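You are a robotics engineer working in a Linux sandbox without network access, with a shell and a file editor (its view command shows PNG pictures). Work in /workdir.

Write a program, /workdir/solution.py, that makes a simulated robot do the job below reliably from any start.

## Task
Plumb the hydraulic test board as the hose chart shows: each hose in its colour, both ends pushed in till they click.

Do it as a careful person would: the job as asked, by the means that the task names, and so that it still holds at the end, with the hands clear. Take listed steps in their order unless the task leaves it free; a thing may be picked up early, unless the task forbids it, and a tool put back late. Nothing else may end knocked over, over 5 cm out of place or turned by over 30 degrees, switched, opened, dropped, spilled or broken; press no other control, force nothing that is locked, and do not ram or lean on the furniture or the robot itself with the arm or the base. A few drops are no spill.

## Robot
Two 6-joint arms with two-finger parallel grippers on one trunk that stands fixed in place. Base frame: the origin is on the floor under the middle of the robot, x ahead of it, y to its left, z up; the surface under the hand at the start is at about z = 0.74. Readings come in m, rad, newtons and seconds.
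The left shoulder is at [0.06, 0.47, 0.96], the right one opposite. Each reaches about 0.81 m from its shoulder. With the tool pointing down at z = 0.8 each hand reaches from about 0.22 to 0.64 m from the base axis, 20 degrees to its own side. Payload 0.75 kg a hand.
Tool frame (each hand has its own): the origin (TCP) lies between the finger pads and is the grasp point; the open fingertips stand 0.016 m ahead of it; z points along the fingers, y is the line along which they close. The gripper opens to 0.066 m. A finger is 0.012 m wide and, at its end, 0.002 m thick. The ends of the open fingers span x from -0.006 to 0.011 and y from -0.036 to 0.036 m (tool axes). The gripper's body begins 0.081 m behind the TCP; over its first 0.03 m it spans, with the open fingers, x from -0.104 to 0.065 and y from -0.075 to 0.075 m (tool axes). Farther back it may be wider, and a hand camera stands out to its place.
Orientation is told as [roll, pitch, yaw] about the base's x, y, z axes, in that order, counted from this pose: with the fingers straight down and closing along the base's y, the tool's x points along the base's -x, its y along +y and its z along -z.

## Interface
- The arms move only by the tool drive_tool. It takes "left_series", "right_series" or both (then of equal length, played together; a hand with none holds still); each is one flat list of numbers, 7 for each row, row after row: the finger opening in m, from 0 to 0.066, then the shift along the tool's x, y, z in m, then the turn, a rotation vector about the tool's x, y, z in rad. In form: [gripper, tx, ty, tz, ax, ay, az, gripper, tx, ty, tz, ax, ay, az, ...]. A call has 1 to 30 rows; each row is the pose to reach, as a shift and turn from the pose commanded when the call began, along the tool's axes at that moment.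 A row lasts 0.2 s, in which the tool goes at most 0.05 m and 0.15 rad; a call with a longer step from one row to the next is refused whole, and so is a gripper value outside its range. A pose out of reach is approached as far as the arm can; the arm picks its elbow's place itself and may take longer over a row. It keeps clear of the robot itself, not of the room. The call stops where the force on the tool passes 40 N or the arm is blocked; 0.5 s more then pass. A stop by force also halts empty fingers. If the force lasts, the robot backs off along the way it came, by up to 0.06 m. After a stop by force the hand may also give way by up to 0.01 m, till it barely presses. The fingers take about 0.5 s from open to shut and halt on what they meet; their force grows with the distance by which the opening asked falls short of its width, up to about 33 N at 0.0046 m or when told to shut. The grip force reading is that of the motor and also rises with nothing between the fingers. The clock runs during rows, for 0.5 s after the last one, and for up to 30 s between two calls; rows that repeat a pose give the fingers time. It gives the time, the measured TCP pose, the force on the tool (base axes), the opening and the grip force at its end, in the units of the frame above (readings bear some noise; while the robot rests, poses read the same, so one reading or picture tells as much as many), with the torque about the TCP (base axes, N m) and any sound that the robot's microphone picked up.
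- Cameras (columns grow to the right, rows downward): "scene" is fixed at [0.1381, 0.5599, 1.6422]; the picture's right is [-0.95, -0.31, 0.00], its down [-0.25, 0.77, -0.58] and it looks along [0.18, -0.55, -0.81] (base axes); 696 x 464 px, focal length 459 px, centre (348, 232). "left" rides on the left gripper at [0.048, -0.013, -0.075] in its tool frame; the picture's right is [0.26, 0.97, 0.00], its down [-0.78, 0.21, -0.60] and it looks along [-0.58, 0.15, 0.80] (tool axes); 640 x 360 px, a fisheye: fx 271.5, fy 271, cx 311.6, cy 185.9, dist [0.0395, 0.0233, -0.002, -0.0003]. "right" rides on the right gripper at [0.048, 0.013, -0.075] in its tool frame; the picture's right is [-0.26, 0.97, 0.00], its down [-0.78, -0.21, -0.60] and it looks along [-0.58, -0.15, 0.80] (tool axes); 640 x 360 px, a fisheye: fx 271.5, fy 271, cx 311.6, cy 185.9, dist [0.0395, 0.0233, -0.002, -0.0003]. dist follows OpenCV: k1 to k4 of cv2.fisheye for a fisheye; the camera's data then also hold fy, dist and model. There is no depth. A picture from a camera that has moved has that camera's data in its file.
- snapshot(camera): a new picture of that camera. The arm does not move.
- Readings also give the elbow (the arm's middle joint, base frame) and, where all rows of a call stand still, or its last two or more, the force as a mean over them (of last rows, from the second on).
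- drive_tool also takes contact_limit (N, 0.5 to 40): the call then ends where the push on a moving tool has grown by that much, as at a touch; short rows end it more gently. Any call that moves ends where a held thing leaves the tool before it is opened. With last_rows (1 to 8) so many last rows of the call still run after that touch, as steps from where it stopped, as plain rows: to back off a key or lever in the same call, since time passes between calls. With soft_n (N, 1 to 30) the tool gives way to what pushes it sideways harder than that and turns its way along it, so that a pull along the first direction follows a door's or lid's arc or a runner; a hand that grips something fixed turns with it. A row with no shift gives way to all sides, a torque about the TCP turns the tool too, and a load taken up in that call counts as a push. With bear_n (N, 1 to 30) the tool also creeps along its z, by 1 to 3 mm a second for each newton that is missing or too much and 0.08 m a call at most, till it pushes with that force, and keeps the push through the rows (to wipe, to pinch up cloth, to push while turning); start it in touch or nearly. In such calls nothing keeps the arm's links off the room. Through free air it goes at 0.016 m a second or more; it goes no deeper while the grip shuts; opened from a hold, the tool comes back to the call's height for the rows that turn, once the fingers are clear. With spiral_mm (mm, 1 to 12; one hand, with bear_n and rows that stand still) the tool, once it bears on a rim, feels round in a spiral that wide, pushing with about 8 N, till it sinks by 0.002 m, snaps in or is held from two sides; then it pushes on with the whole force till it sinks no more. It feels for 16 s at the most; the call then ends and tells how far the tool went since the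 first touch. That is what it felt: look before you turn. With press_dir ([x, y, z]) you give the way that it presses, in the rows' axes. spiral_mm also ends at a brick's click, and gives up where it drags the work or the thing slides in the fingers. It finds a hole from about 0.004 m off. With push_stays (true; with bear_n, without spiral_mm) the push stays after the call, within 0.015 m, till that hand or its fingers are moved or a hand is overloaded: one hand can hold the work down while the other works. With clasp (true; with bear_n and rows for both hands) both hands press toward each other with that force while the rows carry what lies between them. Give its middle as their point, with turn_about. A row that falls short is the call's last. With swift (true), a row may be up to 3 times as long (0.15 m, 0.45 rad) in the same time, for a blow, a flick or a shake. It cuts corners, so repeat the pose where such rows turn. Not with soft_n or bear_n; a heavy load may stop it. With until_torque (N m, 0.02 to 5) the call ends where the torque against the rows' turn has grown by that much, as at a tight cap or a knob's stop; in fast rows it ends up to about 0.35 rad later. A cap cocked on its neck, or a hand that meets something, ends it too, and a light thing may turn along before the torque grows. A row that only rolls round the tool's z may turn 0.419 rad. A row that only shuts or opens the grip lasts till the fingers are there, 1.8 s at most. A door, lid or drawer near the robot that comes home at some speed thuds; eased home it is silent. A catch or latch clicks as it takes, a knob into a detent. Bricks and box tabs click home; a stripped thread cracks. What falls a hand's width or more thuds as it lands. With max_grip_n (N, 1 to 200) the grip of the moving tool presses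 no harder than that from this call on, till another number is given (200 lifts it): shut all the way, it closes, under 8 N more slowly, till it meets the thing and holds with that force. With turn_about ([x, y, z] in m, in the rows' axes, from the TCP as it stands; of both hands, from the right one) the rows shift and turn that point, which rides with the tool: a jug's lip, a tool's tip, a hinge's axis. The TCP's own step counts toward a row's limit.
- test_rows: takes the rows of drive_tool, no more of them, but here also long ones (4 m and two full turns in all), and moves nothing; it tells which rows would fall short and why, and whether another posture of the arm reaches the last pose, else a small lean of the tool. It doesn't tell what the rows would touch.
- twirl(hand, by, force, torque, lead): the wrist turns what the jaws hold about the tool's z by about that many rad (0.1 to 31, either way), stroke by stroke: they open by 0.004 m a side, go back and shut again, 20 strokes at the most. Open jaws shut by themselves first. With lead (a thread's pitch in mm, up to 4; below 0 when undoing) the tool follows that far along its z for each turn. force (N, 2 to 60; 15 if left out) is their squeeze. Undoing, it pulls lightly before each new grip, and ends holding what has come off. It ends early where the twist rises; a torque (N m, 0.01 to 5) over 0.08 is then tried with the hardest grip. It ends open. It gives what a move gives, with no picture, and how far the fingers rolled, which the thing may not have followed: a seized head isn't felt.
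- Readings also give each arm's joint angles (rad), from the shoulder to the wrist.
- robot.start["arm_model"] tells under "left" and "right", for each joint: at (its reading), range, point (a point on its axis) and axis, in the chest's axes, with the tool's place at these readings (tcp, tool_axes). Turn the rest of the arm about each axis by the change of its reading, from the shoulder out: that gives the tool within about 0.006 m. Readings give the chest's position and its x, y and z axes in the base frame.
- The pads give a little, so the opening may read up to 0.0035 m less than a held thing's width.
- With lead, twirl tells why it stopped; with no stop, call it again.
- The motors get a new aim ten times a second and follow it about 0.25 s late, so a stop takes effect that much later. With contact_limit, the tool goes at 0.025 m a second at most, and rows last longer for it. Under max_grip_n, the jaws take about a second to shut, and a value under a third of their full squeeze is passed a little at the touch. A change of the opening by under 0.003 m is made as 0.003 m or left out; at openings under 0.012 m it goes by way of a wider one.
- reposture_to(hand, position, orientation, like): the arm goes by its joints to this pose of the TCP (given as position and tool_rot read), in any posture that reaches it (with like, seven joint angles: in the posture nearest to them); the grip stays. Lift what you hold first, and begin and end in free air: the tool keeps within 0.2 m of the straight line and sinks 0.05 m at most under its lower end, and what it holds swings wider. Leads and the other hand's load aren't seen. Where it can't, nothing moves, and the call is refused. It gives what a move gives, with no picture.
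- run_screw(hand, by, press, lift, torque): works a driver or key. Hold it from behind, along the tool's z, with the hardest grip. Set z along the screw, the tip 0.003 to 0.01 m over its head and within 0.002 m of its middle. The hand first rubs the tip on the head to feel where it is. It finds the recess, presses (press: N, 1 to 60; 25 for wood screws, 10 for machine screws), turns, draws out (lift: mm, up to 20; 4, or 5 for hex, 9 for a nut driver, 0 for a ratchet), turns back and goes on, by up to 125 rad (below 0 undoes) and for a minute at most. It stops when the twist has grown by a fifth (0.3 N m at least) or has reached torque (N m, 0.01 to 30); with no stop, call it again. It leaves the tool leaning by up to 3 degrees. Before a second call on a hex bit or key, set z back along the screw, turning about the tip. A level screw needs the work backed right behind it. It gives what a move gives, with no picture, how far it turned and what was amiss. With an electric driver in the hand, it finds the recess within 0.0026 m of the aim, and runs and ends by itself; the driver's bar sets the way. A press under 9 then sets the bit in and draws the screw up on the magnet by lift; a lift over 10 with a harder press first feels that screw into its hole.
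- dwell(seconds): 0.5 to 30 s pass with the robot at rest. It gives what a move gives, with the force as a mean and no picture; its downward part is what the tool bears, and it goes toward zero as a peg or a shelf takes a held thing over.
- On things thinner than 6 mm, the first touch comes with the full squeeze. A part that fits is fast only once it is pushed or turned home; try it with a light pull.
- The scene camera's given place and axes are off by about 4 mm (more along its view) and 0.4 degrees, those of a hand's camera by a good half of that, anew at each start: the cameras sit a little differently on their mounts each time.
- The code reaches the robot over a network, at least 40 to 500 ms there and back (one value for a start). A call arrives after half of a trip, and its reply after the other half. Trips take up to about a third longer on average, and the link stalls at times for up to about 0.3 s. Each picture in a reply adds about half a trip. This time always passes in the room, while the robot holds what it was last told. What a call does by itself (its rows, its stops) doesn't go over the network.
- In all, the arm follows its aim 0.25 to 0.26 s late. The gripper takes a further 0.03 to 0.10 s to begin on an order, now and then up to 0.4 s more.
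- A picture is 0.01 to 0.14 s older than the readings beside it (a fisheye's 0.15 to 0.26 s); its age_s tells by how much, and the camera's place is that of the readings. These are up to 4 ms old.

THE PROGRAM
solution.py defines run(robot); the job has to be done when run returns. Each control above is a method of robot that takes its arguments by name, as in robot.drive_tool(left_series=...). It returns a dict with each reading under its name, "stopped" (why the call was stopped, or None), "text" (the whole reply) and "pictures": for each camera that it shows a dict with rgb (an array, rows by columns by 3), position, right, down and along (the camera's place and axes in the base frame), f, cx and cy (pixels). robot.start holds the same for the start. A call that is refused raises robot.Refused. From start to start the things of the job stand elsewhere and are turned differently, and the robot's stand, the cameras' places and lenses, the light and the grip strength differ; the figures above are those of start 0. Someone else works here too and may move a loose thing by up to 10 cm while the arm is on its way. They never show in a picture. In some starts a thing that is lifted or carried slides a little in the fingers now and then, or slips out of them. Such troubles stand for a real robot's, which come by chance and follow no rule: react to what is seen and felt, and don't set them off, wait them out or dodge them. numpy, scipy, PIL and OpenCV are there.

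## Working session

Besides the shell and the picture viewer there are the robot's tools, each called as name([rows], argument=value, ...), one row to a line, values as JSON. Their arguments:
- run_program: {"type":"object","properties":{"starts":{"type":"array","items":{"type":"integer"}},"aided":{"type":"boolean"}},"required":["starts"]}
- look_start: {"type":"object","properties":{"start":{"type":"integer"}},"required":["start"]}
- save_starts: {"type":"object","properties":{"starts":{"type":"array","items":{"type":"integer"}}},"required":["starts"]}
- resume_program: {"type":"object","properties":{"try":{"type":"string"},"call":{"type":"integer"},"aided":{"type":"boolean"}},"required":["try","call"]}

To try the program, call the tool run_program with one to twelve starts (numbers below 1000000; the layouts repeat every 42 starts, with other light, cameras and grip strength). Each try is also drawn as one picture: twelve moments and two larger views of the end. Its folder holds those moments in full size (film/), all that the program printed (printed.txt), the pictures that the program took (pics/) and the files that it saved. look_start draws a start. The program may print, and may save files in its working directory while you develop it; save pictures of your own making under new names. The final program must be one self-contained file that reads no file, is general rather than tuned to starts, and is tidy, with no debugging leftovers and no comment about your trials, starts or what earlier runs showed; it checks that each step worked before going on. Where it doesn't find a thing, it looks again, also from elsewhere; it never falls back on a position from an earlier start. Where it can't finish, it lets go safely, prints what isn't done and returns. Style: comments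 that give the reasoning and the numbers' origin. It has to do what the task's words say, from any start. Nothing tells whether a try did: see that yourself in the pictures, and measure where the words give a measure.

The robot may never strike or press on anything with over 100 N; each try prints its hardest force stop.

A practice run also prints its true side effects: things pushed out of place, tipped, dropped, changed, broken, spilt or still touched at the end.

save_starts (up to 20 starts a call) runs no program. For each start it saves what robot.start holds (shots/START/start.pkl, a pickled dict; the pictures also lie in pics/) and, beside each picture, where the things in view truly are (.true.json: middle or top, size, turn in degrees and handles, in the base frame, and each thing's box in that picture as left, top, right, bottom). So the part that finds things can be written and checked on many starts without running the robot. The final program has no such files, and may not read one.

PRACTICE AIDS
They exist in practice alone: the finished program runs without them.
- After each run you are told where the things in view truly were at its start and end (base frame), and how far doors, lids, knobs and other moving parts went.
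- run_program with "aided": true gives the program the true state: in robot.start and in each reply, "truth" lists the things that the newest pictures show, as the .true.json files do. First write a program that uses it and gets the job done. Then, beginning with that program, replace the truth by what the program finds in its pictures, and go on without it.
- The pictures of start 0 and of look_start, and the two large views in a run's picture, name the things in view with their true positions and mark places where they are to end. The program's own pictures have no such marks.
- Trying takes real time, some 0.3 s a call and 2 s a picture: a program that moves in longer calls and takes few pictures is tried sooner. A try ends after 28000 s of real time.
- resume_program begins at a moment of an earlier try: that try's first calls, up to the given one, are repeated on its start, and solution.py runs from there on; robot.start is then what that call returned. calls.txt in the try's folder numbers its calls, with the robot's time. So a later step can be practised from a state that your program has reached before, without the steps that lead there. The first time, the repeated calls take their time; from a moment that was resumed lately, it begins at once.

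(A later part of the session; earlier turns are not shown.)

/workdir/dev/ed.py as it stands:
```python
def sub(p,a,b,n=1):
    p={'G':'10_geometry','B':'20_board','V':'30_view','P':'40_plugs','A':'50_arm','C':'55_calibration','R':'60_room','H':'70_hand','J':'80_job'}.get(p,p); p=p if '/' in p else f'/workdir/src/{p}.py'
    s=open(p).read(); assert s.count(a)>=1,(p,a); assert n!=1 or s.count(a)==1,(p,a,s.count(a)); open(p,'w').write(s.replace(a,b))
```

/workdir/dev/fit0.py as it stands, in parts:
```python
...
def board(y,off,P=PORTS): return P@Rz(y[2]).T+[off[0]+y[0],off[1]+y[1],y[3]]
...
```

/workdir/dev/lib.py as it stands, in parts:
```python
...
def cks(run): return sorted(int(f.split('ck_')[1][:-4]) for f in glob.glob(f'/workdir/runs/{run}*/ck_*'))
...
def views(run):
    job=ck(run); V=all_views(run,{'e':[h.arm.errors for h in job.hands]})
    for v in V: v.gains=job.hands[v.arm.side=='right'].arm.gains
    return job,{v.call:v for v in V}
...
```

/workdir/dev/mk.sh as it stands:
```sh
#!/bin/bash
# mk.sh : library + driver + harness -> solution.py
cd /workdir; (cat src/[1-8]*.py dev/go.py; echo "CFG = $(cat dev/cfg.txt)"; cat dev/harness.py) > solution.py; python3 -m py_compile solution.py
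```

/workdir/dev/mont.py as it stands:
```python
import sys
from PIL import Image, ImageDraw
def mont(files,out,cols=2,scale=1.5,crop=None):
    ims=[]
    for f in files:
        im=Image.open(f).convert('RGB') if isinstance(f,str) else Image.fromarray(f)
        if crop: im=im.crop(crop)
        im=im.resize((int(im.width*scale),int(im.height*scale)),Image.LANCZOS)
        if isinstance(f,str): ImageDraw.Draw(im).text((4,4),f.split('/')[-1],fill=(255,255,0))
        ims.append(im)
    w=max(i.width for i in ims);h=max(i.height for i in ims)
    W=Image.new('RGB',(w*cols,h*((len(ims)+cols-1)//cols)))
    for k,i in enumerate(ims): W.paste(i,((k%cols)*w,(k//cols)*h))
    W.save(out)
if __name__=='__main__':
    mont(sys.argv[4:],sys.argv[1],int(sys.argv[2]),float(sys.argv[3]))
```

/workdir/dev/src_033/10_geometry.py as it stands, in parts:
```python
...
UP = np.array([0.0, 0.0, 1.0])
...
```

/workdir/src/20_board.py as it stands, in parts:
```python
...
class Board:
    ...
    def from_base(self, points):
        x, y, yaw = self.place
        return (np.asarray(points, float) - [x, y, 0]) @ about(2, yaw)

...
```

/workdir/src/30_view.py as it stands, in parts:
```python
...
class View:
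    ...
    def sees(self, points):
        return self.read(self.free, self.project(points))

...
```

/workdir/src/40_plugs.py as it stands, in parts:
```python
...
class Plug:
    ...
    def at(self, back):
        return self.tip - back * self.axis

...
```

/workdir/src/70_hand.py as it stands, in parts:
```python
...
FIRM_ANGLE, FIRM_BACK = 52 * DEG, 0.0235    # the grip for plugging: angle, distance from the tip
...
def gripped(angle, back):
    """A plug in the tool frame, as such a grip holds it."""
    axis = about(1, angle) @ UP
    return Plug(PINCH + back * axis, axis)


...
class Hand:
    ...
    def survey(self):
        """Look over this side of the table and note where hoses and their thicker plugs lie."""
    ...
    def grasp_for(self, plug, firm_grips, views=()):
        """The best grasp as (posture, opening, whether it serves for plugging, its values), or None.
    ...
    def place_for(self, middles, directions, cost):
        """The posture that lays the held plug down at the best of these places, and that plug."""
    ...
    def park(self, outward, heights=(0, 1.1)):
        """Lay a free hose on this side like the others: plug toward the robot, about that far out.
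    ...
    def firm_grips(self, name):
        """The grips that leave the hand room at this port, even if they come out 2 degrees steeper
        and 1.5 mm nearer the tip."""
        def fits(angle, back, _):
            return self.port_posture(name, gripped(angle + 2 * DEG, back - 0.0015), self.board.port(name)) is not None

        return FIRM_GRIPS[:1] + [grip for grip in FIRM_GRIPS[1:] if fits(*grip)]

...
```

```bash
cd /workdir; cat src/40_plugs.py src/50_arm.py
```

```text
# ------------------------------------------------------------------ plugs
# A plug is found by laying its outline over the pictures.  The outline is a set of point pairs,
# one just inside and one just outside an edge; a pair counts where the inside has the right
# material and the outside differs from it.

class Plug:
    def __init__(self, tip, axis, score=0.0, roll=0.0):
        self.tip, self.axis, self.score, self.roll = np.array(tip, float), unit(axis), score, roll

    def at(self, back):
        return self.tip - back * self.axis

    @property
    def middle(self):
        return self.at(PLUG_LENGTH / 2)


BODY, BRASS, STEEL = range(3)


def outline_table():
    """Rows: distance from the tip, radius, is it a hexagon, angle round the axis from the line of
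    sight, the edge's normal (to the side, toward the tip), material inside, weight, rim or not."""
    rows = []
    for s in (-1, 1):
        side = s * np.pi / 2
        rows += [(b, BODY_R, 1, side, s, 0, BODY, 1, 0) for b in (0.0165, 0.02, 0.0235, 0.027, 0.0297)]
        rows += [(b, r, 0, side, 0.87 * s, -0.5, BODY, 1, 0) for b, r in ((0.0325, 0.0051), (0.0348, 0.0038))]
        rows += [(0.0395, HOSE_R + 0.0002, 0, side, s, 0, BODY, 0.7, 0)]
        rows += [(b, COLLAR_R, 1, side, s, 0, BRASS, 1, 0) for b in (0.0105, 0.0125)]
        rows += [(b, NIPPLE_R, 0, side, s, 0, STEEL, 1, 0) for b in (0.0035, 0.006)]
        rows += [(COLLAR_END, 0.0064, 0, s * a * DEG, 0, -1, BRASS, 1, 0) for a in (12, 38)]
        rows += [(NIPPLE_END, 0.0066, 0, s * a * DEG, 0, 1, BRASS, 1, 1) for a in (36, 54)]
    rows += [(0.0, 0.0, 0, 0, 0, 1, STEEL, 2, 0)]
    return np.array(rows, np.float32).T


OUTLINE = outline_table()


def outline_fit(view, colour, tips, axes, rolls, blur):
    """Per hypothesis: the weighted sum of good pairs, and of pairs that can be seen at all."""
    back, radius, hexagon, angle, aside, ahead, material, weight, rim = OUTLINE
    sight = view.position - (tips - PLUG_LENGTH / 2 * axes)
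    distance = norm(sight)
    sight = sight / distance[:, None]
    facing = dot(sight, axes)
    toward = unit(sight - facing[:, None] * axes)
    across = np.cross(axes, toward)
    # A hexagon looks between 0.87 and 1 times as wide as it is from corner to corner.
    level = unit(np.cross(axes, [0.02, 0.01, 1.0]))
    phase = np.arctan2(dot(np.cross(level, across), axes), dot(level, across)) - rolls
    width = np.cos((phase + np.pi / 6) % (np.pi / 3) - np.pi / 6)
    r = radius * (1 + hexagon * (width[:, None] - 1))
    # Seen from ahead, the collar's outline is the far rim of its face.
    near = r * np.cos(angle) * np.where((rim > 0) & (facing[:, None] > 0), -1, 1)
    gap = np.maximum(blur, 1.3 * distance / view.focal[0])[:, None] * np.where(material == STEEL, 0.8, 1)
    gap = np.minimum(gap, np.where(material == BODY, 0.004, 0.0025))
    lengthwise = unit(axes - facing[:, None] * sight)

    def mix(*terms):
        return sum(k[..., None].astype(np.float32) * v[:, None].astype(np.float32) for k, v in terms)

    edge = tips[:, None].astype(np.float32) + mix((-back, axes), (near, toward), (r * np.sin(angle), across))
    normal = mix((gap * aside, across), (gap * ahead, lengthwise))
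    inside, outside = view.project(edge - normal), view.project(edge + normal)
    key = ("stack", colour)
    if key not in view.maps:
        view.maps[key] = np.dstack([view.colour(colour), view.colour("brass"), view.colour("steel"), view.free])
    a, b = view.read(view.maps[key], inside), view.read(view.maps[key], outside)
    pick = np.arange(len(back)), material.astype(int)
    step = view.read(view.lab(), inside) - view.read(view.lab(), outside)
    contrast = np.sqrt(dot(step, step))
    right, also = a[:, pick[0], pick[1]], b[:, pick[0], pick[1]]
    good = right * (0.7 * contrast / (contrast + 14) + 0.3 * (1 - also)) / 0.8
    seen = weight * a[..., 3] * ramp(np.abs(facing), 0.97, 0.85)[:, None]
    return (good * seen).sum(1), seen.sum(1)


def plug_scores(views, colour, tips, axes, rolls, blur):
    """About 0.8 for a plug in plain view; what is hidden counts as a middling 0.3."""
    good, seen = np.sum([outline_fit(v, colour, tips, axes, rolls, blur) for v in views], 0)
    whole = OUTLINE[7].sum()
    missing = 0.2 * whole + 0.25 * (len(views) * whole - seen)
    return (good + 0.3 * missing) / (seen + missing)


def refine_plug(views, colour, plug, spread, swing, penalty, rounds=12, count=160):
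    """Cross-entropy search round `plug`: `spread` in metres, `swing` in radians."""
    rng = np.random.default_rng(0)
    frame = np.linalg.svd(plug.axis[None])[2][1:]
    mean = np.r_[plug.middle, 0, 0, plug.roll]
    cov = np.diag(np.r_[np.ones(3) * spread, swing, swing, 0.4] ** 2)
    floor = np.diag(np.r_[np.ones(3) * 0.0001, 0.004, 0.004, 0.02] ** 2)

    def poses(x):
        axes = unit(plug.axis + x[:, 3:5] @ frame)
        return x[:, :3] + axes * PLUG_LENGTH / 2, axes, x[:, 5]

    for k in range(rounds):
        x = rng.multivariate_normal(mean, cov + floor, count)
        x[0] = mean
        tips, axes, rolls = poses(x)
        value = plug_scores(views, colour, tips, axes, rolls, max(0.0006, np.max(spread) * 0.7 ** (k + 1)))
        value -= penalty(tips, axes)
        best = x[np.argsort(-value)[:count // 7]]
        cov = 0.35 * cov + 0.65 * (best - mean).T @ (best - mean) / len(best)
        mean = best.mean(0)
    tips, axes, rolls = poses(mean[None])
    return Plug(tips[0], axes[0], float(plug_scores(views, colour, tips, axes, rolls, 0.0008)[0]), rolls[0])


def plug_seeds(view, colour, level):
    """Pixels inside patches of the colour that are as thick as a plug and have brass beside them."""
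    depth = cv2.distanceTransform((view.colour(colour) * view.free > 0.45).astype(np.uint8), cv2.DIST_L2, 5)
    brass = cv2.distanceTransform((view.colour("brass") < 0.45).astype(np.uint8), cv2.DIST_L2, 5)
    rows, cols = np.nonzero(depth > 1.5)
    pixels = np.c_[cols, rows].astype(float)
    size = norm(view.on_level(pixels, level) - view.position) / view.focal[0]    # metres a pixel
    thick = depth[rows, cols] * size
    keep = np.nonzero((thick > 0.0032) & (brass[rows, cols] * size < 0.016) & (size < 0.0018))[0]
    seeds = []
    for k in keep[np.argsort(-np.minimum(thick[keep], 0.006) + 0.1 * np.abs(brass[rows, cols] * size - 0.008)[keep])]:
        if depth[rows[k], cols[k]] > 0:
            seeds.append(pixels[k])
            cv2.circle(depth, (int(cols[k]), int(rows[k])), int(0.005 / size[k]), 0, -1)
    return np.reshape(seeds, (-1, 2))


def find_plugs(views, colour, levels, dips, allowed, penalty, most=6):
    """Plugs of a colour whose middle is near one of `levels` and that point down by about one
    of `dips`, among the places that `allowed` passes; best first."""
    turns = heading(np.arange(18) * 20 * DEG)
    directions = np.concatenate([np.cos(d) * turns[::1 if d < 1 else 2] + np.sin(d) * DOWN for d in dips])
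    points = [v.on_level(plug_seeds(v, colour, np.mean(levels))[:, None], np.array(levels)) for v in views]
    points = np.concatenate([p.reshape(-1, 3) for p in points])
    points = points[allowed(points)][:700] if len(points) else points
    if not len(points):
        return []
    axes = np.tile(directions, (len(points), 1))
    tips = np.repeat(points, len(directions), 0) + 0.022 * axes
    value = np.concatenate([plug_scores(views, colour, tips[k:k + 4000], axes[k:k + 4000], 0.26, 0.0028)
                            for k in range(0, len(tips), 4000)])
    value -= penalty(tips, axes)
    found = []
    for _ in range(2 * most):
        k = int(np.argmax(value))
        if value[k] < 0.33:
            break
        plug = refine_plug(views, colour, Plug(tips[k], axes[k]), 0.003, 0.2, penalty, count=120)
        value[(norm(tips - 0.018 * axes - (tips[k] - 0.018 * axes[k])) < 0.012) & (axes @ axes[k] > 0)] = 0
        # With its collar hidden, any stretch of hose close to the camera would pass for a plug.
        if any(view.sees(plug.at(COLLAR_END)) > 0.5 for view in views):
            found.append(plug)

    def apart(a, b):
        aside = max(norm(np.cross(a.middle - b.middle, unit(a.middle - view.position))) for view in views)
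        return aside > (0.011 if a.axis @ b.axis > 0 else 0.02)

    best = []
    for plug in sorted(found, key=lambda p: penalty(p.tip[None], p.axis[None])[0] - p.score):
        if all(apart(plug, other) for other in best):
            best.append(plug)
    return best[:most]


# ------------------------------------------------------------------ arms
# The readings come from the motors.  The true joint angles differ from them by a constant, and
# the camera and the shoulder sit a little off their places; all is fitted from pictures of the ports.
# Outside this class, all poses and joint angles are true ones.

# A joint comes to rest short of its aim by its friction, and the loaded ones sag (rad).
FRICTION = np.array([1.3, 14.3, 8.2, 4.5, 4.7, 4.3]) / 1000
SAG = np.array([0, 18, 5.5, 0, 0, 0]) / 1000
STIFFNESS = np.array([130, 260, 260, 110, 130, 50])         # N m / rad
OPEN = 0.066
SETTLE = 3      # rows of rest before a picture, which is up to 0.26 s older than its readings


def numbers(values):
    return [float(v) for v in np.ravel(values)]


class Arm:
    def __init__(self, robot, side):
        self.robot, self.side = robot, side
        self.outward = 1 if side == "left" else -1
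        self.signs = np.array([-1, 1, 1, -1, 1, -1]) if side == "left" else np.ones(6)
        self.nominal = np.array([0.06, 0.47 * self.outward, 0.96])      # the shoulder, as the robot has it
        # Out of the other arm's way, over its own side of the table.
        self.home = inverse(self.nominal, np.array([0.33, 0.42 * self.outward, 0.98]), TOOL_DOWN)[0]
        self.gains = np.ones(3)             # the camera's white balance
        self.errors = np.zeros(15)          # joint offsets, the camera's shift and turn, the shoulder's shift
        self.sag, self.friction, self.way = SAG.copy(), FRICTION.copy(), np.zeros(6)
        self.sounds = []                    # what the microphone has picked up
        self.note(robot.start)
        self.command, self.opening = self.read - self.sag, min(self.width, OPEN)
        camera = View(robot.start["pictures"][side])
        _, _, tcp, axes = chain(self.nominal, self.read)
        self.mount = (camera.position - tcp) @ axes, axes.T @ camera.axes

    def note(self, reply):
        axes = Rotation.from_euler("xyz", reply[f"{self.side}_tool_rot"]).as_matrix() @ TOOL_DOWN
        rough = np.delete(reply[f"{self.side}_joint angles"], 2) * self.signs
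        self.read = self.angles(reply[f"{self.side}_position"], axes, rough)
        self.width = reply[f"{self.side}_gripper_width"]
        self.force = np.array(reply[f"{self.side}_ft_force"])  # dev
        self.listen(reply)

    def listen(self, reply):
        self.sounds += [word for word in ("snap", "pop") if word in str(reply.get("heard"))]
        if reply.get("heard"): log('HEARD', reply["heard"])  # dev

    def call(self, control, **arguments):
        """The robot's reply to a move, or None if it refused."""
        try:
            reply = getattr(self.robot, control)(**arguments)
        except self.robot.Refused:
            log('REFUSED', control, self.robot.log[-1][2])  # dev
            return None
        self.note(reply)
        if reply["stopped"]:
            self.command = self.read.copy()     # after a stop the robot aims at where it is
            log('STOPPED', said(reply)[:200])  # dev
        if "out of reach" in reply["text"]: log('SHORT', said(reply)[:200])  # dev
        if "leant" in reply["text"]: log('LEANT', said(reply)[:200])  # dev
        return reply

    def angles(self, position, axes, rough):
        """Read joint angles (noise 2 mrad), sharpened by the read pose (0.1 mm, 0.5 mrad)."""
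        q, weight = rough, np.repeat([1e4, 2e3], 3)
        for _ in range(3):
            _, _, tcp, now = chain(self.nominal, q)
            miss = np.r_[weight * np.r_[position - tcp, turn_vector(axes @ now.T)], 200 * (rough - q)]
            q = q + np.linalg.lstsq(np.r_[weight[:, None] * jacobian(self.nominal, q), 200 * np.eye(6)],
                                    miss, rcond=None)[0]
        return q

    @property
    def shoulder(self):
        return self.nominal + self.errors[12:]

    @property
    def q(self):
        return self.read + self.errors[:6]

    @property
    def pose(self):
        return chain(self.shoulder, self.q)[2:]

    def posture(self, position, axes):
        return nearest_posture(self.shoulder, position, axes, self.q)

    def raised(self, q, height):
        """A posture with the TCP lifted to this height, and drawn in as far as that takes."""
        _, _, tcp, axes = chain(self.shoulder, q)
        for pull in (0, 0.03, 0.06, 0.1, 0.15):
            lifted = tcp + max(height - tcp[2], 0) * UP + pull * unit((self.shoulder - tcp) * [1, 1, 0])
            posture = nearest_posture(self.shoulder, lifted, axes, q)
            if np.all(spare_range(posture) > 0.05) and np.abs(posture - q).max() < 1.2:
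                return posture
        return q

    # -------------------------------------------------------------- seeing

    def camera(self, read, errors):
        _, _, tcp, axes = chain(self.nominal + errors[12:], read + errors[:6])
        return tcp + axes @ (self.mount[0] + errors[6:9]), axes @ turn(errors[9:12]) @ self.mount[1]

    def view_of(self, picture):
        view = View(picture)
        # The arm creeps a little after a move; the camera's place is fresher than the reading.
        axes = view.axes @ self.mount[1].T
        self.read = self.angles(view.position - axes @ self.mount[0], axes, self.read)
        view.arm, view.angles, view.opening, view.gains = self, self.read, self.width, self.gains
        return self.replace(view)

    def replace(self, view):
        """Put a view where the present calibration says it was taken."""
        view.position, view.axes = self.camera(view.angles, self.errors)
        view.tool = chain(self.shoulder, view.angles + self.errors[:6])[2:]
        view.hide_fingers(view.opening, *view.tool)
        return view

    def look(self):
        reply = self.robot.snapshot(camera=self.side)
        self.listen(reply)
        return self.view_of(reply["pictures"][self.side])

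    # -------------------------------------------------------------- moving

    def line(self, start, goal, count):
        """Postures that carry the TCP straight from `start` to `goal` while the wrist's joints
        turn evenly, which also leads smoothly past the stretched wrist."""
        share = np.linspace(0, 1, count + 1)[1:, None]
        path = start + share * (goal - start)
        a, b = chain(self.shoulder, np.array([start, goal]))[2]
        for _ in range(4):
            tcp = chain(self.shoulder, path)[2]
            jac = np.stack([(chain(self.shoulder, path + 1e-5 * e)[2] - tcp) / 1e-5 for e in np.eye(6)[:3]], -1)
            step = np.linalg.solve(np.swapaxes(jac, 1, 2) @ jac + 1e-4 * np.eye(3),
                                   np.swapaxes(jac, 1, 2) @ (a + share * (b - a) - tcp)[..., None])
            path[:, :3] += np.clip(step[..., 0], -0.4, 0.4)
        return path

    def route(self, postures, pace):
        """One posture a row through the given ones; `pace` is the TCP's step in metres."""
        path = [self.q[None]]
        for goal in postures:
            start = path[-1][-1]
            fine = np.r_[start[None], self.line(start, goal, 12)]
            _, _, tcp, axes = chain(self.shoulder, fine)
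            turned = Rotation.from_matrix(np.swapaxes(axes[:-1], 1, 2) @ axes[1:]).magnitude()
            # A row may turn the tool by 0.15 rad; the rest is room for the friction lead.
            rows = max(norm(np.diff(tcp, axis=0)).max() / pace, turned.max() / 0.11,
                       np.abs(np.diff(fine, axis=0)).max() / 0.17)
            path.append(self.line(start, goal, max(1, int(np.ceil(12 * rows)))))
        return np.concatenate(path[1:])

    def aims(self, path):
        """What to command so that the joints, lagging by friction and sag, follow `path`."""
        aims, way, turned_at = [], self.way.copy(), self.q
        for q in path:
            moved = np.abs(q - turned_at) > 0.0012
            way = np.where(moved, np.sign(q - turned_at), way)
            turned_at = np.where(moved, q, turned_at)
            aims.append(q - self.errors[:6] - self.sag + self.friction * way)
        self.way = way
        return np.array(aims)

    def drive(self, aims):
        """Drive through commanded joint angles, 30 rows a call, until something stops the arm."""
        _, _, tcp, axes = chain(self.nominal, np.r_[self.command[None], aims])
        steps = np.maximum(norm(np.diff(tcp, axis=0)) / 0.047,
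                           Rotation.from_matrix(np.swapaxes(axes[:-1], 1, 2) @ axes[1:]).magnitude() / 0.14)
        aims = np.concatenate([np.linspace(a, b, int(n) + 2)[1:]
                               for a, b, n in zip([self.command, *aims], aims, steps)])
        for part in np.array_split(aims, -(-len(aims) // 30)):
            _, _, tcp, axes = chain(self.nominal, np.r_[self.command[None], part])
            rows = np.c_[np.full(len(part), self.opening), (tcp[1:] - tcp[0]) @ axes[0],
                         turn_vector(axes[0].T @ axes[1:])]
            reply = self.call("drive_tool", **{f"{self.side}_series": numbers(rows)})
            if reply is None or reply["stopped"] or "out of reach" in reply["text"]:
                # A row that falls short ends the call, and leaves the robot's aim unknown.  That
                # has to be set anew, as all rows count from it.
                if not (reply and reply["stopped"]):
                    self.command = self.read - self.sag
                    self.swing(self.command)
                return False
            self.command = part[-1]
        return True

    def swing(self, aim):
        """Go by the joints to these commanded angles."""
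        _, _, tcp, axes = chain(self.nominal, aim)
        reply = self.call(
            "reposture_to", hand=self.side, position=numbers(tcp), like=numbers(np.insert(aim * self.signs, 2, 0)),
            orientation=numbers(Rotation.from_matrix(axes @ TOOL_DOWN).as_euler("xyz")))
        if reply is None or reply["stopped"]:
            return False
        self.command = aim
        return True

    def send(self, aims):
        """Go through commanded joint angles.  Rows of poses can't tell the robot which way to take
        past the stretched wrist, so that bit of the way, 0.1 rad to either side, goes by the joints."""
        if not np.isfinite(aims).all():
            return False
        pitch = aims[:, 4] * np.sign(self.command[4])
        if pitch.min() > -0.1:
            return self.drive(aims)
        beyond = int(np.argmax(pitch <= -0.1))
        before = int(np.argmax(pitch < 0.1))
        if before and not self.drive(aims[:before]):
            return False
        return (self.swing(aims[beyond]) or self.drive(aims[before:beyond + 1])) and self.send(aims[beyond:])

    def move(self, *postures, pace=0.035, opening=None, rest=1, learn=True):
        """Go through postures and stand still for `rest` rows.  Tells whether the arm got there."""
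        if not np.isfinite(postures).all():
            return False
        if opening is not None:
            self.opening = float(np.clip(opening, 0, OPEN))
        start, path = self.q, self.route(postures, pace)
        aims = self.aims(path)
        done = self.send(np.r_[aims, np.tile(aims[-1], (rest, 1))])
        miss = self.q - path[-1]
        if done and learn and np.abs(miss).max() < 0.025:
            clear = np.abs(path[-1] - path[max(0, len(path) - 6)] if len(path) > 5 else path[-1] - start) > 0.01
            self.sag += 0.3 * miss * clear
            self.friction = np.clip(self.friction - 0.15 * miss * clear * self.way, 0.3 * FRICTION, 2 * FRICTION)
        if np.abs(miss).max() > 0.05: log('MISS', miss.round(2))  # dev
        return done

    def relax(self):
        """Aim at where the arm is, so that it neither presses nor pulls beyond its friction."""
        self.way = np.zeros(6)
        return self.send(self.aims([self.q] * 2))

    def grip(self, opening):
        self.opening = float(np.clip(opening, 0, OPEN))
        # Fingers that scrub on the table can trip the force stop; that also takes the load off.
        if not self.relax():
            self.relax()
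```

```bash
cd /workdir; cat src/55_calibration.py src/60_room.py; cat dev/go.py dev/harness.py; cat dev/brief.sh; ls dev runs | head -120
```

```text
# ------------------------------------------------------------------ calibration

# What is known beforehand: the arm's and the wrist's joint offsets (rad), the camera's shift (m)
# and turn (rad), the shoulder's shift (m).
ERROR_SPREAD = np.repeat([0.025, 0.07, 0.003, 0.005, 0.003], 3)


class Calibration:
    """Fits both arms' errors and the board's place to all port rings seen so far."""

    def __init__(self, arms, board):
        self.arms, self.board, self.sightings = arms, board, []

    def count(self, arm):
        return sum(view.arm is arm for view, _, _ in self.sightings)

    def add(self, view):
        ports = self.board.to_base(PORT_POINTS)
        if self.count(view.arm) < 3:
            indices, pixels = recognise_ports(view, ports)
        else:
            indices, pixels = measure_rings(view, ports, 0.009)
            if len(indices) >= 4:
                indices, pixels = measure_rings(resect(view, ports[indices], pixels), ports, 0.002)
        if len(indices) < 4:
            return False
        kept = copy.copy(view)
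        kept.rgb = kept.free = kept.maps = None
        self.sightings.append((kept, indices, pixels))
        self.fit()
        view.arm.replace(view)
        return True

    def misses(self, x):
        ports = self.board.to_base(PORT_POINTS, x[-3:])
        errors = dict(zip(self.arms, np.split(x[:-3], 2)))
        return [view.placed(*view.arm.camera(view.angles, errors[view.arm])).project(ports[indices]) - pixels
                for view, indices, pixels in self.sightings]

    def fit(self):
        def residuals(x):
            return np.r_[np.concatenate(self.misses(x)).ravel() / 0.6, x[:-3] / np.tile(ERROR_SPREAD, 2) / 2,
                         (x[-3:] - Board().place) / 0.2]

        x = robust_fit(residuals, np.r_[self.arms[0].errors, self.arms[1].errors, self.board.place],
                       rounds=5 if len(self.sightings) < 8 else 2, scale=2.5)
        (self.arms[0].errors, self.arms[1].errors), self.board.place = np.split(x[:-3], 2), x[-3:]


# Places over the board (x, y toward the arm's own side, z; azimuth inward, lean and roll in
# degrees) that show many rings and between them turn every wrist joint far both ways.
CALIBRATION_POSES = [(0.0, 0.13, 0.9, 100, -30, -20), (0.03, 0.07, 0.86, 110, 30, -80),
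                     (0.02, 0.02, 0.86, 90, 20, 70), (-0.01, 0.01, 0.9, 90, 50, -30),
                     (0.01, -0.02, 0.88, 0, 40, -10), (0.04, 0.17, 0.86, 10, -20, 0)]


# ------------------------------------------------------------------ keeping clear
# Everything fixed is a block that stands on the floor: x from, x to, y from, y to, top, in the
# board frame.  The hand is a cloud of points on its skin.

def around(x, y, half, top):
    return x - half, x + half, y - half, y + half, top


BOARD_BLOCKS = [
    (-1, 1, -1, 1, TABLE_Z), (-0.045, 0.255, -0.175, 0.175, PLATE_Z),
    (-0.026, 0.016, -0.155, 0.155, PORT_Z),                                         # manifold
    *[(0.016, 0.036, y - 0.013, y + 0.013, 0.774) for y in (0.038, -0.038, -0.114)],   # valves
    (0.09, 0.13, 0.106, 0.154, PORT_Z), (0.045, 0.09, 0.117, 0.143, 0.778),         # pump, motor
    (0.156, 0.239, 0.083, 0.163, PORT_Z), around(0.222, 0.142, 0.01, 0.79),         # tank, cap
    *[(0.072, 0.168, y - 0.013, y + 0.013, PORT_Z) for y in (0.035, -0.045, -0.125)],  # cylinders
    *[(0.168, 0.225, y - 0.006, y + 0.006, 0.771) for y in (0.035, -0.045, -0.125)]]   # their rods
# The chart leans back, so it is a flight of steps; then the wall and the neighbours' things.
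ROOM_BLOCKS = [
    *[(x, 1, -0.215, 0.215, top) for x, top in ((0.278, 0.8), (0.3, 0.87), (0.324, 0.94), (0.348, 1.05))],
    (0.435, 1, -1, 1, 3), (0.295, 1, -1, -0.405, 1.05), (-0.05, 1, -1, -0.55, 0.95), (-0.05, 1, 0.56, 1, 0.9)]
STAND = [(-1, 0.19, -1, 1, 0.835)]          # the slab that the arms stand on, in the base frame
SEAT_DEPTH = NIPPLE_END                     # a plug is home when its collar meets the port
PLUG_TOP = PORT_Z + PLUG_LENGTH - SEAT_DEPTH


def block_distance(points, blocks):
    """Distance from each point to the nearest block; negative inside one."""
    x, y, z = (points[..., k, None].astype(np.float32) for k in range(3))
    x0, x1, y0, y1, top = np.array(blocks, np.float32).T
    dx, dy, dz = np.maximum(x0 - x, x - x1), np.maximum(y0 - y, y - y1), z - top
    outside = np.sqrt(np.maximum(dx, 0) ** 2 + np.maximum(dy, 0) ** 2 + np.maximum(dz, 0) ** 2)
    return (outside + np.minimum(np.maximum(np.maximum(dx, dy), dz), 0)).min(-1)


def hand_points(opening):
    """Tool-frame points of the fingers, and of the body with its rail and its two cameras."""
    z = np.array([0.016, 0.008, 0, -0.008, -0.016, -0.024, -0.034, -0.05, -0.075])
    near, far, thick = (np.interp(-z, [-0.016, 0.02, 0.05, 0.08], v) for v in (
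        [-0.006, -0.012, -0.027, -0.027], [0.01, 0.018, 0.025, 0.025], [0.002, 0.018, 0.026, 0.04]))
    spare = 0.004 * ramp(z, 0.008, -0.016)      # for the arm's misses; only the tips may touch things
    near, far, thick = near - spare, far + spare, thick + spare
    fingers = [np.c_[x, side * (opening / 2 + y), z] for side in (-1, 1) for x, y in (
        (near, 0 * z), (far, 0 * z), (near, thick), (far, thick), ((near + far) / 2, thick))]
    body = [(x, y, z) for profile, half, count in (
        ([(-0.022, -0.081), (0.022, -0.081), (-0.022, -0.102), (0.022, -0.102)], 0.075, 9),
        ([(-0.099, -0.095), (-0.062, -0.112), (-0.11, -0.117), (-0.073, -0.135)], 0.021, 3),
        ([(0.057, -0.072), (0.065, -0.085), (0.043, -0.076)], 0.023, 5),
        ([(x, z) for x in (-0.04, 0.035) for z in (-0.135, -0.152, -0.17, -0.2, -0.23)], 0.035, 3))
        for x, z in profile for y in np.linspace(-half, half, count)]
    return np.concatenate(fingers), np.array(body)


def placed(points, origin, axes):
    return origin[..., None, :] + points @ np.swapaxes(axes, -1, -2)


def stand_gap(arm, q, lower=0.0):
    """The robot keeps off its own stand by where it reads the hand to be, so that has to fit too."""
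    _, _, tcp, axes = chain(arm.nominal, q - arm.errors[:6])
    return block_distance(placed(hand_points(0)[1], tcp + lower * DOWN, axes), STAND).min(-1)


class Room:
    def __init__(self, board):
        self.board = board
        self.seated = {}                    # port: colour of the plug in it
        self.trailing = None                # port and loose end of a hose that is half done

    def ground(self, points):
        """Height of what lies under each point."""
        p, b = self.board.from_base(points)[..., None, :], np.array(BOARD_BLOCKS)
        over = (p[..., 0] > b[:, 0]) & (p[..., 0] < b[:, 1]) & (p[..., 1] > b[:, 2]) & (p[..., 1] < b[:, 3])
        return np.where(over, b[:, 4], TABLE_Z).max(-1)

    def distance(self, points, spare=0.0):
        """Distance to all that is hard, with `spare` more round the plugs that are home."""
        plugs = [around(*PORTS[name], COLLAR_R + spare, PLUG_TOP + 2 * spare) for name in self.seated]
        return np.minimum(block_distance(self.board.from_base(points), BOARD_BLOCKS + ROOM_BLOCKS + plugs),
                          block_distance(points, STAND))

    def hose_distance(self, points):
        """Distance to the arches of the hoses on the board, which rise to about 0.91."""
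        spans = [(PORTS[a], PORTS[b], (0.87, 0.9, 0.91, 0.915, 0.91, 0.9, 0.87))
                 for _, a, b in CHART if a in self.seated and b in self.seated]
        if self.trailing:
            port, end = self.trailing
            spans.append((PORTS[port], self.board.from_base(end)[:2], (0.86, 0.875, 0.87, 0.85, 0.82, 0.78, 0)))
        arches = [around(*xy, 0.01, top) for a, b, tops in spans for xy, top in zip(np.linspace(a, b, 7), tops)]
        return block_distance(self.board.from_base(points), arches + [(9, 9, 9, 9, 0)])

    def gaps(self, arm, q, opening, load=None):
        """For postures q: the room left at the fingers, at the rest of the arm, and to the hoses."""
        elbow, wrist, tcp, axes = chain(arm.shoulder, q)
        fingers, body = hand_points(opening)
        if load is not None:
            fingers = np.r_[fingers, [load.tip, load.at(NIPPLE_END)]]
        fingers, body = placed(fingers, tcp, axes), placed(body, tcp, axes)
        forearm = wrist[..., None, :] + np.linspace(0, 1, 6)[:, None] * (elbow - wrist)[..., None, :]
        return (self.distance(fingers).min(-1),
                np.min([self.distance(body, 0.004).min(-1), self.distance(forearm).min(-1) - 0.04,
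                        stand_gap(arm, q)], 0),
                np.minimum(self.hose_distance(fingers).min(-1), self.hose_distance(body).min(-1)))

    def rate(self, arm, positions, axes, opening=OPEN, finger_room=0.012):
        """Postures (n, 2, 6) for tool poses and how awkward each is; infinite if it won't do."""
        q = inverse(arm.shoulder, positions, axes)
        spare = spare_range(q)
        usable = np.nan_to_num(spare, nan=-1).min(-1) > 0.08
        fingers, body, hoses = self.gaps(arm, q[usable], opening)
        cost = np.full(usable.shape, np.inf)
        cost[usable] = np.where(
            (fingers > finger_room) & (body > 0.004),
            ramp(spare[usable], 0.45, 0).sum(-1) + ramp(body, 0.02, 0) + 2 * ramp(hoses, 0.01, -0.03), np.inf)
        return q, cost

    def best(self, arm, positions, axes, cost=0.0, like=None, **room):
        """Index and posture of the easiest of these tool poses, or (None, None)."""
        q, total = self.rate(arm, *np.broadcast_arrays(positions, axes[..., 0])[:1], axes, **room)
        total += np.reshape(cost, (-1, 1)) + 0.15 * np.nan_to_num(
            np.abs(q - (arm.q if like is None else like)).sum(-1) + np.abs(q[..., 3]))
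        i, j = np.unravel_index(total.argmin(), total.shape)
        return (i, q[i, j]) if np.isfinite(total[i, j]) else (None, None)

    def way(self, arm, goal, opening, load, heights):
        """The postures of the shortest way to `goal` that keeps clear.  If need be the hand first
        rises, to somewhere between `heights`; with a lower one above zero it has to."""
        def trouble(stops):
            path = np.concatenate([arm.line(a, b, 10) for a, b in zip([arm.q, *stops], stops)])
            fingers, body, hoses = self.gaps(arm, path, opening, load)
            steps = norm(np.diff(chain(arm.shoulder, np.r_[arm.q[None], path])[2], axis=0))
            steps += 0.1 * np.abs(np.diff(np.r_[arm.q[None], path], axis=0)).max(1)
            gap = np.minimum(fingers, body)
            return steps @ (1 + 20 * ramp(gap, 0.025, 0) ** 2 + 500 * ramp(gap, 0.002, -0.01)
                            + 30 * ramp(hoses, 0.02, -0.01))

        low = max(heights[0], min(arm.pose[0][2], chain(arm.shoulder, goal)[2][2]))
        levels = [h for h in (0.82, 0.86, 0.9, 0.95, 1.01, 1.06) if low < h < heights[1]]
        ways = [[arm.raised(arm.q, h), arm.raised(goal, h), goal] for h in levels]
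        if not (heights[0] and ways):
            ways.append([goal])
        if heights[1] > 1:
            ways += [[arm.raised(arm.q, h), arm.home, arm.raised(goal, h), goal] for h in levels[-2:] or [0]]
        stops = min(ways, key=trouble)
        if trouble(stops) > 4: log('TROUBLE', trouble(stops), len(stops))  # dev
        return [b for a, b in zip([arm.q, *stops], stops) if np.abs(a - b).max() > 1e-3] or [goal]

    def travel(self, arm, goal, load=None, heights=(0, 1.1), **how):
        """Go to a posture.  If the hand meets something, it rises and tries once more, slowly."""
        if not np.isfinite(goal).all():
            return False
        opening = max(arm.width, how.get("opening", 0))
        for _ in range(2):
            if arm.move(*self.way(arm, goal, opening, load, heights), **how):
                return True
            arm.move(arm.raised(arm.q, arm.pose[0][2] + 0.03), pace=0.01)
            how["pace"] = 0.015
        return False


_final_run = run
DROPS = {}
_travel = Room.travel
def _dropping_travel(self, arm, goal, load=None, heights=(0, 1.1), **how):
    if load is not None and DROPS and arm.width > 0.001 and np.isfinite(goal).all() and DROPS['rng'].random() < DROPS['p']:
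        path = arm.route(self.way(arm, goal, arm.width, load, heights), 0.025); f = DROPS['rng'].uniform(0.1, 1.0)
        arm.send(arm.aims(path[:int(len(path) * f) + 1])); arm.grip(0.03); arm.send(arm.aims([arm.q] * 4)); arm.grip(0)
        log('DEVDROP %.2f' % f, self.board.from_base(arm.pose[0]).round(3), 'w', arm.width)
    return _travel(self, arm, goal, load, heights, **how)
Room.travel = _dropping_travel
def run(robot):
    cfg = CFG
    k = os.getcwd().split('start')[-1]; k = int(k) if k.isdigit() else -1
    LIMIT[0] = cfg.get('limit', 1e9)
    if k in cfg.get('drops', {}): DROPS.update(p=cfg['drops'][k], rng=np.random.default_rng(k + cfg.get('seed', 0)))
    if k in cfg:
        job = restore(robot, *cfg[k]); LIMIT[0] = robot.start.get('t', 0) + cfg.get('limit', 1e9)
        exec(cfg.get('do', 'job.plumb_all(); job.finish()'))
    elif k in cfg.get('do', {}):
        job = Job(robot); job.calibrate(); checkpoint(job); exec(cfg['do'][k])
    else:
        _final_run(robot)
    log('END')


# ---- development harness (not part of the final program)
import pickle, time, traceback, os
np.set_printoptions(precision=4, suppress=True, linewidth=200)
_inner_run = run
class Rec:
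    def __init__(s, robot, past=()):
        s.r = robot; s.Refused = robot.Refused; s.log = [('start', {}, s.slim(robot.start))]; s.start = robot.start
    def slim(s, rep):
        rep = dict(rep); rep['pictures'] = {k: {**p, 'rgb': int(np.asarray(p['rgb'], np.int64).sum())} for k, p in rep.get('pictures', {}).items()}
        return rep
    def __getattr__(s, name):
        def call(**kw):
            try: rep = getattr(s.r, name)(**kw)
            except s.Refused as e:
                s.log.append((name, kw, str(e))); raise
            s.log.append((name, kw, s.slim(rep)))
            if 't' in rep: NOW[0] = rep['t']
            NOW[1] += 1
            return rep
        return call
class Limit(BaseException): pass
LIMIT = [1e9]
NOW = [0, 0]; LOG = []
def log(*a):
    LOG.append('%d %.0fs ' % (NOW[1] + BASE[0], NOW[0]) + ' '.join(('%.4f' % x if isinstance(x, float) else str(x)) for x in a))
    with open('log.txt', 'a') as f: f.write(LOG[-1] + '\n')
def said(rep):
    return ' | '.join(l for l in rep['text'].split('\n') if not l.startswith(('left_', 'right_', 'chest', 't:')))
def run(robot):
    r = Rec(robot); t0 = time.time(); c0 = time.process_time()
    try: _inner_run(r)
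    except Limit: log('LIMIT')
    except Exception: print(traceback.format_exc()[-1500:]); log(traceback.format_exc())
    finally:
        log('real %.0f cpu %.0f' % (time.time() - t0, time.process_time() - c0))
        pickle.dump(r.log, open('log.pkl', 'wb'))
class _P(pickle.Pickler):
    def persistent_id(s, o):
        if isinstance(o, type) and globals().get(o.__name__) is o and o.__module__ == __name__: return o.__name__
        if type(o).__name__ in ('Rec', 'Stub', 'Replay'): return 'robot'
def checkpoint(obj, name=None):
    with open(name or 'ck_%d.pkl' % (NOW[1] + BASE[0]), 'wb') as f: _P(f).dump(obj)
    log('  ck')
    if NOW[0] > LIMIT[0]: raise Limit()
BASE = [0]
def restore(robot, run, call):
    import glob
    class U(pickle.Unpickler):
        def persistent_load(s, k): return robot if k == 'robot' else globals()[k]
    BASE[0] = call; open('base.txt', 'w').write(str(call))
    return upgrade(U(open(glob.glob('/workdir/runs/%s*/ck_%d.pkl' % (run, call))[0], 'rb')).load())
def show(p): return 'mid %s az %.0f dip %.0f s %.2f' % (p.middle.round(4), azimuth(p.axis) / DEG, -np.arcsin(p.axis[2]) / DEG, p.score)
def inhand(h):
    n = np.array([h.axis[2], 0, -h.axis[0]]); d = h.tip - PINCH
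    return 'theta %.1f back %.1f n %.1f' % (np.arctan2(h.axis[0], h.axis[2]) / DEG, d @ h.axis * 1000, d @ n * 1000)
def truths(arm, colour):
    for n, kw, rep in arm.robot.log[::-1]:
        if isinstance(rep, dict) and rep.get('pictures'): return [t for t in rep.get('truth', []) if t['name'] == colour + ' hose end']
    return []
def tell(arm, colour, plug):
    ts = truths(arm, colour)
    if not ts: return ''
    t = min(ts, key=lambda t: norm(np.array(t['centre']) - plug.middle))
    return '[true %s dip %d]' % (((np.array(t['centre']) - plug.middle) * 1000).round(1), 90 - t['tilt'])
def upgrade(job):
    for h in job.hands:
        a = h.arm
        if not hasattr(h, 'awkward'): h.awkward = np.zeros((0, 3))
        if 'shoulder' in a.__dict__: a.nominal = a.__dict__.pop('shoulder'); a.errors = np.r_[a.errors, 0, 0, 0]
    for h in job.hands: h.__dict__.setdefault('resting', {})
    return job
#!/bin/bash
# brief.sh run : one line per step
python3 - "$1" <<'P'
import sys,re,glob
d=glob.glob('/workdir/runs/%s*'%sys.argv[1])[0]; line=''
for l in open(d+'/log.txt'):
    l=l.rstrip(); m=re.match(r'(\d+) (\d+)s\s+(.*)',l)
    if not m: print(l[:200]); continue
    c,t,r=m.groups(); w=r.split()
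    if r.startswith('=='): print(line); line='%s %ss %s:'%(c,t,r[3:].replace('anchor ','@').replace('@None',''))
    elif w[0]=='tap': line+=' t(%s,%s,%s)'%tuple(w[2:5])
    elif w[0] in('push','rock'): line+=' %s(%s)'%(w[0],w[4])
    elif w[0]=='HEARD': line+=' '+' '.join(w[1:]).upper()
    elif w[0]=='STOPPED': line+=' STOP@'+c
    elif w[0]=='picked': m=re.search(r'dip (\S+) s (\S+).*theta (\S+) back (\S+) n (\S+) y \S+ w (\S+)',r); line+=' pick[dip%s s%s th%s b%s n%s w%.1f]'%(*m.groups()[:5],float(m.group(6))*1000)
    elif w[0]=='hold:': line+=' slide'+w[2] if abs(float(w[2]))>1 else ''
    elif w[0]=='above': line+=' LOOSE' if 'LOOSE' in r and 'plug' in line else ''; line+=' MOVED' if float(re.search(r'now (\S+)',r).group(1))<0.45 else ''
    elif w[0]=='close': line+=' cl?' if float(re.search(r' s (\S+)',r).group(1))<=0.58 else ''
    elif w[0]=='loose': line+=' ?'
    elif w[0]=='lookout': line+=' L'
    elif w[0]=='port': line+=' az'+r.split(' az ')[1].split()[0]
    elif w[0]=='laid': line+=' laid'
    elif w[0] in('ck','rings','near','landing','dangle'): pass
    else: line+=' <%s %s>'%(c,r[:110])
print(line)
P
dev:
ba0.py
base0.py
bench.pkl
brief.sh
c1.py
c2.py
cal3.pkl
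cfg.txt
e1.py
e2.py
e3.py
e4.py
e5.py
ed.py
fit0.py
fit1.py
geo.py
go.py
harness.py
j1.py
j2.py
j3.py
j4.py
j5.py
k1.py
k10.py
k2.py
k3.py
k4.py
k5.py
k6.py
k7.py
k8.py
k9.py
kin0.py
lib.py
m1.py
m2.py
m3.py
m4.py
m5.py
m6.py
m7.py
m8.py
m9.py
mk.sh
mont.py
n1.py
n2.py
n3.py
none.py
pics.py
queue.txt
res_board.pkl
res_close.pkl
res_look.pkl
res_loose.pkl
res_survey.pkl
ring0.py
src_033
t.py
t2.py
t3.py
t4.py
t5.py
trials.txt
x.py
x1.py
x2.py
x3.py
x3_spiral.py
x4.py
x5.py
x6.py
x7.py
x8.py
x9.py
xc.py
xd.py

runs:
002_start2
003_start0
004_start0
005_start0
006_start0
006_start2
006_start4
006_start7
007_start0
008_start0
009_start0
010_start0
011_start0
012_start0
013_start0
014_start0
015_start0
016_start0
017_start0
018_start0
019_start0
020_start0
020_start1
020_start2
020_start3
020_start4
020_start5
021_start0
021_start5
022_start0
022_start4
022_start5
023_start5
024_start5
025_start5
026_start5
027_start5
028_start0
```

```bash
cd /workdir/dev; cat lib.py | head -60; cat n1.py; python3 - <<'P'
from ed import sub
sub('J','''* UP

        others =''','''* UP
        others =''')
P
cd /workdir; bash dev/mk.sh; ls runs | tail -22
```

```text
import glob,pickle,time,os,sys
from PIL import Image
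exec(''.join(open(f).read() for f in sorted(glob.glob('/workdir/src/[1-8]*.py'))))
from mont import mont
np.set_printoptions(precision=4,suppress=True,linewidth=200)
def load(run):
    d=glob.glob(f'/workdir/runs/{run}*')[0]; L=pickle.load(open(d+'/log.pkl','rb')); by={}
    for f in sorted(glob.glob(d+'/pics/*.png')):
        im=np.array(Image.open(f).convert('RGB')); by[int(im.astype(np.int64).sum())]=im
    for n,kw,rep in L:
        if isinstance(rep,dict):
            for p in rep['pictures'].values(): p['rgb']=by.get(p['rgb'])
    return L
class Stub: pass
def all_views(run,state,start=None):
    L=load(run); r=Stub(); r.start=start or L[0][2]; arms=[Arm(r,'left'),Arm(r,'right')]
    for a,e in zip(arms,state['e']): a.errors=e
    out=[]
    for k,(n,kw,rep) in enumerate(L):
        if not isinstance(rep,dict): continue
        for a in arms:
            if 'left_position' in rep: a.note(rep)
        for a in arms:
            if a.side in rep['pictures'] and rep['pictures'][a.side]['rgb'] is not None:
                v=a.view_of(rep['pictures'][a.side]); v.call=k; v.poses={x.side:x.pose for x in arms}; v.truth=rep.get('truth'); out.append(v)
    return out
def rect(v,origin,ex,ey,xr,yr,step,grid=0.02,gamma=0.5):
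    xs=np.arange(*xr,step); ys=np.arange(*yr,step)[::-1]
    P=origin+xs[None,:,None]*ex+ys[:,None,None]*ey
    im=cv2.remap(v.rgb,v.project(P).astype(np.float32),None,cv2.INTER_CUBIC); im=(255*(im/255.)**gamma).astype(np.uint8).copy()
    for g in np.arange(np.ceil(xr[0]/grid),xr[1]/grid):
        c=int(round((g*grid-xr[0])/step)); im[::3,min(c,im.shape[1]-1)]=(255,0,0); cv2.putText(im,'%d'%round(g*grid*1000),(c,10),0,0.35,(0,0,255))
    for g in np.arange(np.ceil(yr[0]/grid),yr[1]/grid):
        c=int(round((ys[0]-g*grid)/step)); im[min(max(c,0),len(im)-1),::3]=(255,0,0); cv2.putText(im,'%d'%round(g*grid*1000),(0,c),0,0.35,(0,0,255))
    return im
class _U(pickle.Unpickler):
    def persistent_load(s,k): return Stub() if k=='robot' else globals()[k]
exec('def upgrade'+open('/workdir/dev/harness.py').read().split('def upgrade')[1])
def cks(run): return sorted(int(f.split('ck_')[1][:-4]) for f in glob.glob(f'/workdir/runs/{run}*/ck_*'))
def ck(run,call=None): return upgrade(_U(open(glob.glob(f'/workdir/runs/{run}*/ck_{call or cks(run)[0]}.pkl')[0],'rb')).load())
def views(run):
    job=ck(run); V=all_views(run,{'e':[h.arm.errors for h in job.hands]})
    for v in V: v.gains=job.hands[v.arm.side=='right'].arm.gains
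    return job,{v.call:v for v in V}
def log(*a): pass
def show(p): return 'mid %s az %.1f dip %.1f s %.2f'%(p.middle.round(4),azimuth(p.axis)/DEG,-np.arcsin(p.axis[2])/DEG,p.score)
def overlay(v,plug,scale=7,half=48):
    c=v.project(plug.middle).astype(int); x0,y0=c-half
    M=np.array([[scale,0,-x0*scale+scale/2],[0,scale,-y0*scale+scale/2]],float)
    im=cv2.warpAffine(v.rgb,M,(2*half*scale,2*half*scale),flags=cv2.INTER_CUBIC); im=(255*(im/255.)**0.7).astype(np.uint8)
    F=frames(plug.axis,UP+[1e-3,0,0])
    for s,r in ((0,0.0003),(0.002,NIPPLE_R),(NIPPLE_END,COLLAR_R),(COLLAR_END,COLLAR_R),(COLLAR_END,BODY_R),(BODY_END,BODY_R),(PLUG_LENGTH,0.003)):
        for a in np.arange(6)*60*DEG+30*DEG+plug.roll:
            p=v.project(plug.at(s)+r*(np.cos(a)*F[:,0]+np.sin(a)*F[:,1]))@M[:,:2].T+M[:,2]; cv2.circle(im,tuple(p.astype(int)),2,(0,255,255) if np.cos(a)>-0.1 else (255,0,255),-1)
    return im
from lib import *
for run,call in (('036_start9',186),('036_start14',178),('034_start17',None)):
  job=ck(run,call); room=job.room; room.trailing=None
  for side,rows in ROWS.items():
    h=job.hands[side=='right']; h.lumps=np.zeros((0,3))
    for i,(c,a,b) in enumerate(rows):
        room.seated={n:r[0] for r in (rows[:i]+(ROWS['left'] if side=='right' else [])) for n in r[1:]}; room.seated[a]=c
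        out=[]
        for ang,back,_ in LOOSE_GRIPS:
            for flip in (0,1):
                g=gripped(ang,back)
                if flip: g=Plug(g.tip*[-1,1,1],g.axis*[-1,1,1])
                h.held=g; m,d,cost=h.landings(a,0.21); k=block_distance(h.board.from_base(m),BOARD_BLOCKS[2:])>0.025; q,p=h.place_for(m[k],d[k],cost[k])
                if q is None: out.append('%d/%d/%d'%(round(ang/DEG),back*1000,flip))
                else:
                    if not (h.grasp_for(p,h.firm_grips(b)) or [0,0,0])[2]: out.append('(%d/%d/%d)'%(round(ang/DEG),back*1000,flip))
        print(run,job.board.place.round(2),a,' '.join(out),flush=True)
027_start5
028_start0
029_start0
029_start4
030_start1
030_start2
030_start3
031_start3
032_start1
032_start2
033_start6
033_start7
034_start10
034_start17
035_start16
035_start8
036_start14
036_start9
037_start11
037_start15
038_start11
038_start15
```

```bash
cd /workdir/dev; cat > n4.py <<'P'
from lib import *
class Got(Exception): pass
for run in ('033_start6','033_start7','034_start17','034_start10','035_start16','036_start14','036_start9','038_start11','038_start15'):
  job,V=views(run); room=job.room
  first=cks(run)[0]
  for h in job.hands:
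    v=[v for c,v in sorted(V.items()) if c>first and v.arm.side==h.arm.side][0]
    h.view=lambda *a,v=v: v
    h.survey()
    h.held=gripped(FIRM_ANGLE,FIRM_BACK)
    out=[]
    for colour in (('yellow','blue') if h.arm.side=='left' else ('white','white')):
        h.colour=colour
        def lay(m,d,c,tethered=False,heights=None):
            q,p=h.place_for(m,d,c); return q,p,c.min()
        h.lay=lay
        q,p,c=h.park(0.42)
        if p is None: out.append(colour+' NONE'); continue
        g=h.grasp_for(p,h.firm_grips('P' if h.arm.side=='left' else '6'))
        loc=job.board.from_base(p.middle)
        out.append('%s (%.2f %.2f) c%.1f firm %s sees %.1f'%(colour,loc[0],loc[1],c,g and g[2],v.sees(p.at(np.linspace(0,0.036,5)[:,None])).mean()))
        pts=p.at(np.linspace(0,0.3,100)[:,None]); h.hoses=np.r_[h.hoses,pts]; h.lumps=np.r_[h.lumps,pts[3:10]]
    print(run,job.board.place.round(2),h.arm.side,out,flush=True)
P
python3 n4.py
```

```text
033_start6 [ 0.35 -0.03  0.01] left ['yellow (-0.03 0.42) c-0.2 firm True sees 1.0', 'blue (0.01 0.24) c2.2 firm True sees 1.0']
033_start6 [ 0.35 -0.03  0.01] right ['white (-0.03 -0.31) c1.2 firm True sees 1.0', 'white (0.01 -0.24) c2.2 firm True sees 1.0']
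033_start7 [ 0.34 -0.04 -0.01] left ['yellow (-0.03 0.42) c-0.2 firm True sees 1.0', 'blue (0.03 0.32) c1.6 firm True sees 1.0']
033_start7 [ 0.34 -0.04 -0.01] right ['white (-0.01 -0.36) c3.8 firm True sees 1.0', 'white (0.01 -0.23) c4.8 firm True sees 1.0']
034_start17 [ 0.4  -0.04  0.  ] left ['yellow (-0.03 0.42) c-0.2 firm True sees 1.0', 'blue (-0.03 0.32) c1.0 firm True sees 1.0']
034_start17 [ 0.4  -0.04  0.  ] right ['white (-0.03 -0.25) c1.8 firm True sees 1.0', 'white (0.05 -0.36) c1.8 firm True sees 1.0']
034_start10 [0.31 0.07 0.01] left ['yellow (-0.03 0.42) c-0.2 firm True sees 1.0', 'blue (-0.01 0.36) c0.6 firm True sees 1.0']
034_start10 [0.31 0.07 0.01] right ['white (-0.01 -0.28) c1.6 firm True sees 1.0', 'white (0.07 -0.36) c2.1 firm True sees 1.0']
035_start16 [ 0.35 -0.09  0.  ] left ['yellow (-0.03 0.42) c-0.2 firm True sees 1.0', 'blue (-0.03 0.36) c0.5 firm True sees 1.0']
035_start16 [ 0.35 -0.09  0.  ] right ['white (-0.03 -0.32) c1.0 firm True sees 1.0', 'white (0.07 -0.36) c4.8 firm True sees 1.0']
036_start14 [0.35 0.07 0.01] left ['yellow (-0.03 0.42) c-0.2 firm True sees 1.0', 'blue (-0.03 0.36) c0.5 firm True sees 1.0']
036_start14 [0.35 0.07 0.01] right ['white (-0.01 -0.36) c2.5 firm True sees 1.0', 'white (0.07 -0.28) c3.6 firm True sees 1.0']
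036_start9 [ 0.3   0.01 -0.01] left ['yellow (-0.03 0.42) c-0.2 firm True sees 1.0', 'blue (0.07 0.32) c1.9 firm True sees 1.0']
036_start9 [ 0.3   0.01 -0.01] right ['white (-0.03 -0.25) c1.8 firm True sees 1.0', 'white (0.07 -0.36) c2.1 firm True sees 1.0']
038_start11 [ 0.3  -0.03  0.01] left ['yellow (-0.03 0.42) c-0.2 firm True sees 1.0', 'blue (0.03 0.36) c1.2 firm True sees 1.0']
038_start11 [ 0.3  -0.03  0.01] right ['white (0.05 -0.36) c1.1 firm True sees 1.0', 'white (-0.03 -0.27) c1.6 firm True sees 1.0']
038_start15 [ 0.3   0.01 -0.01] left ['yellow (-0.03 0.42) c-0.2 firm True sees 1.0', 'blue (0.05 0.32) c1.7 firm True sees 1.0']
038_start15 [ 0.3   0.01 -0.01] right ['white (0.05 -0.36) c1.2 firm True sees 1.0', 'white (-0.01 -0.28) c1.9 firm True sees 1.0']
```

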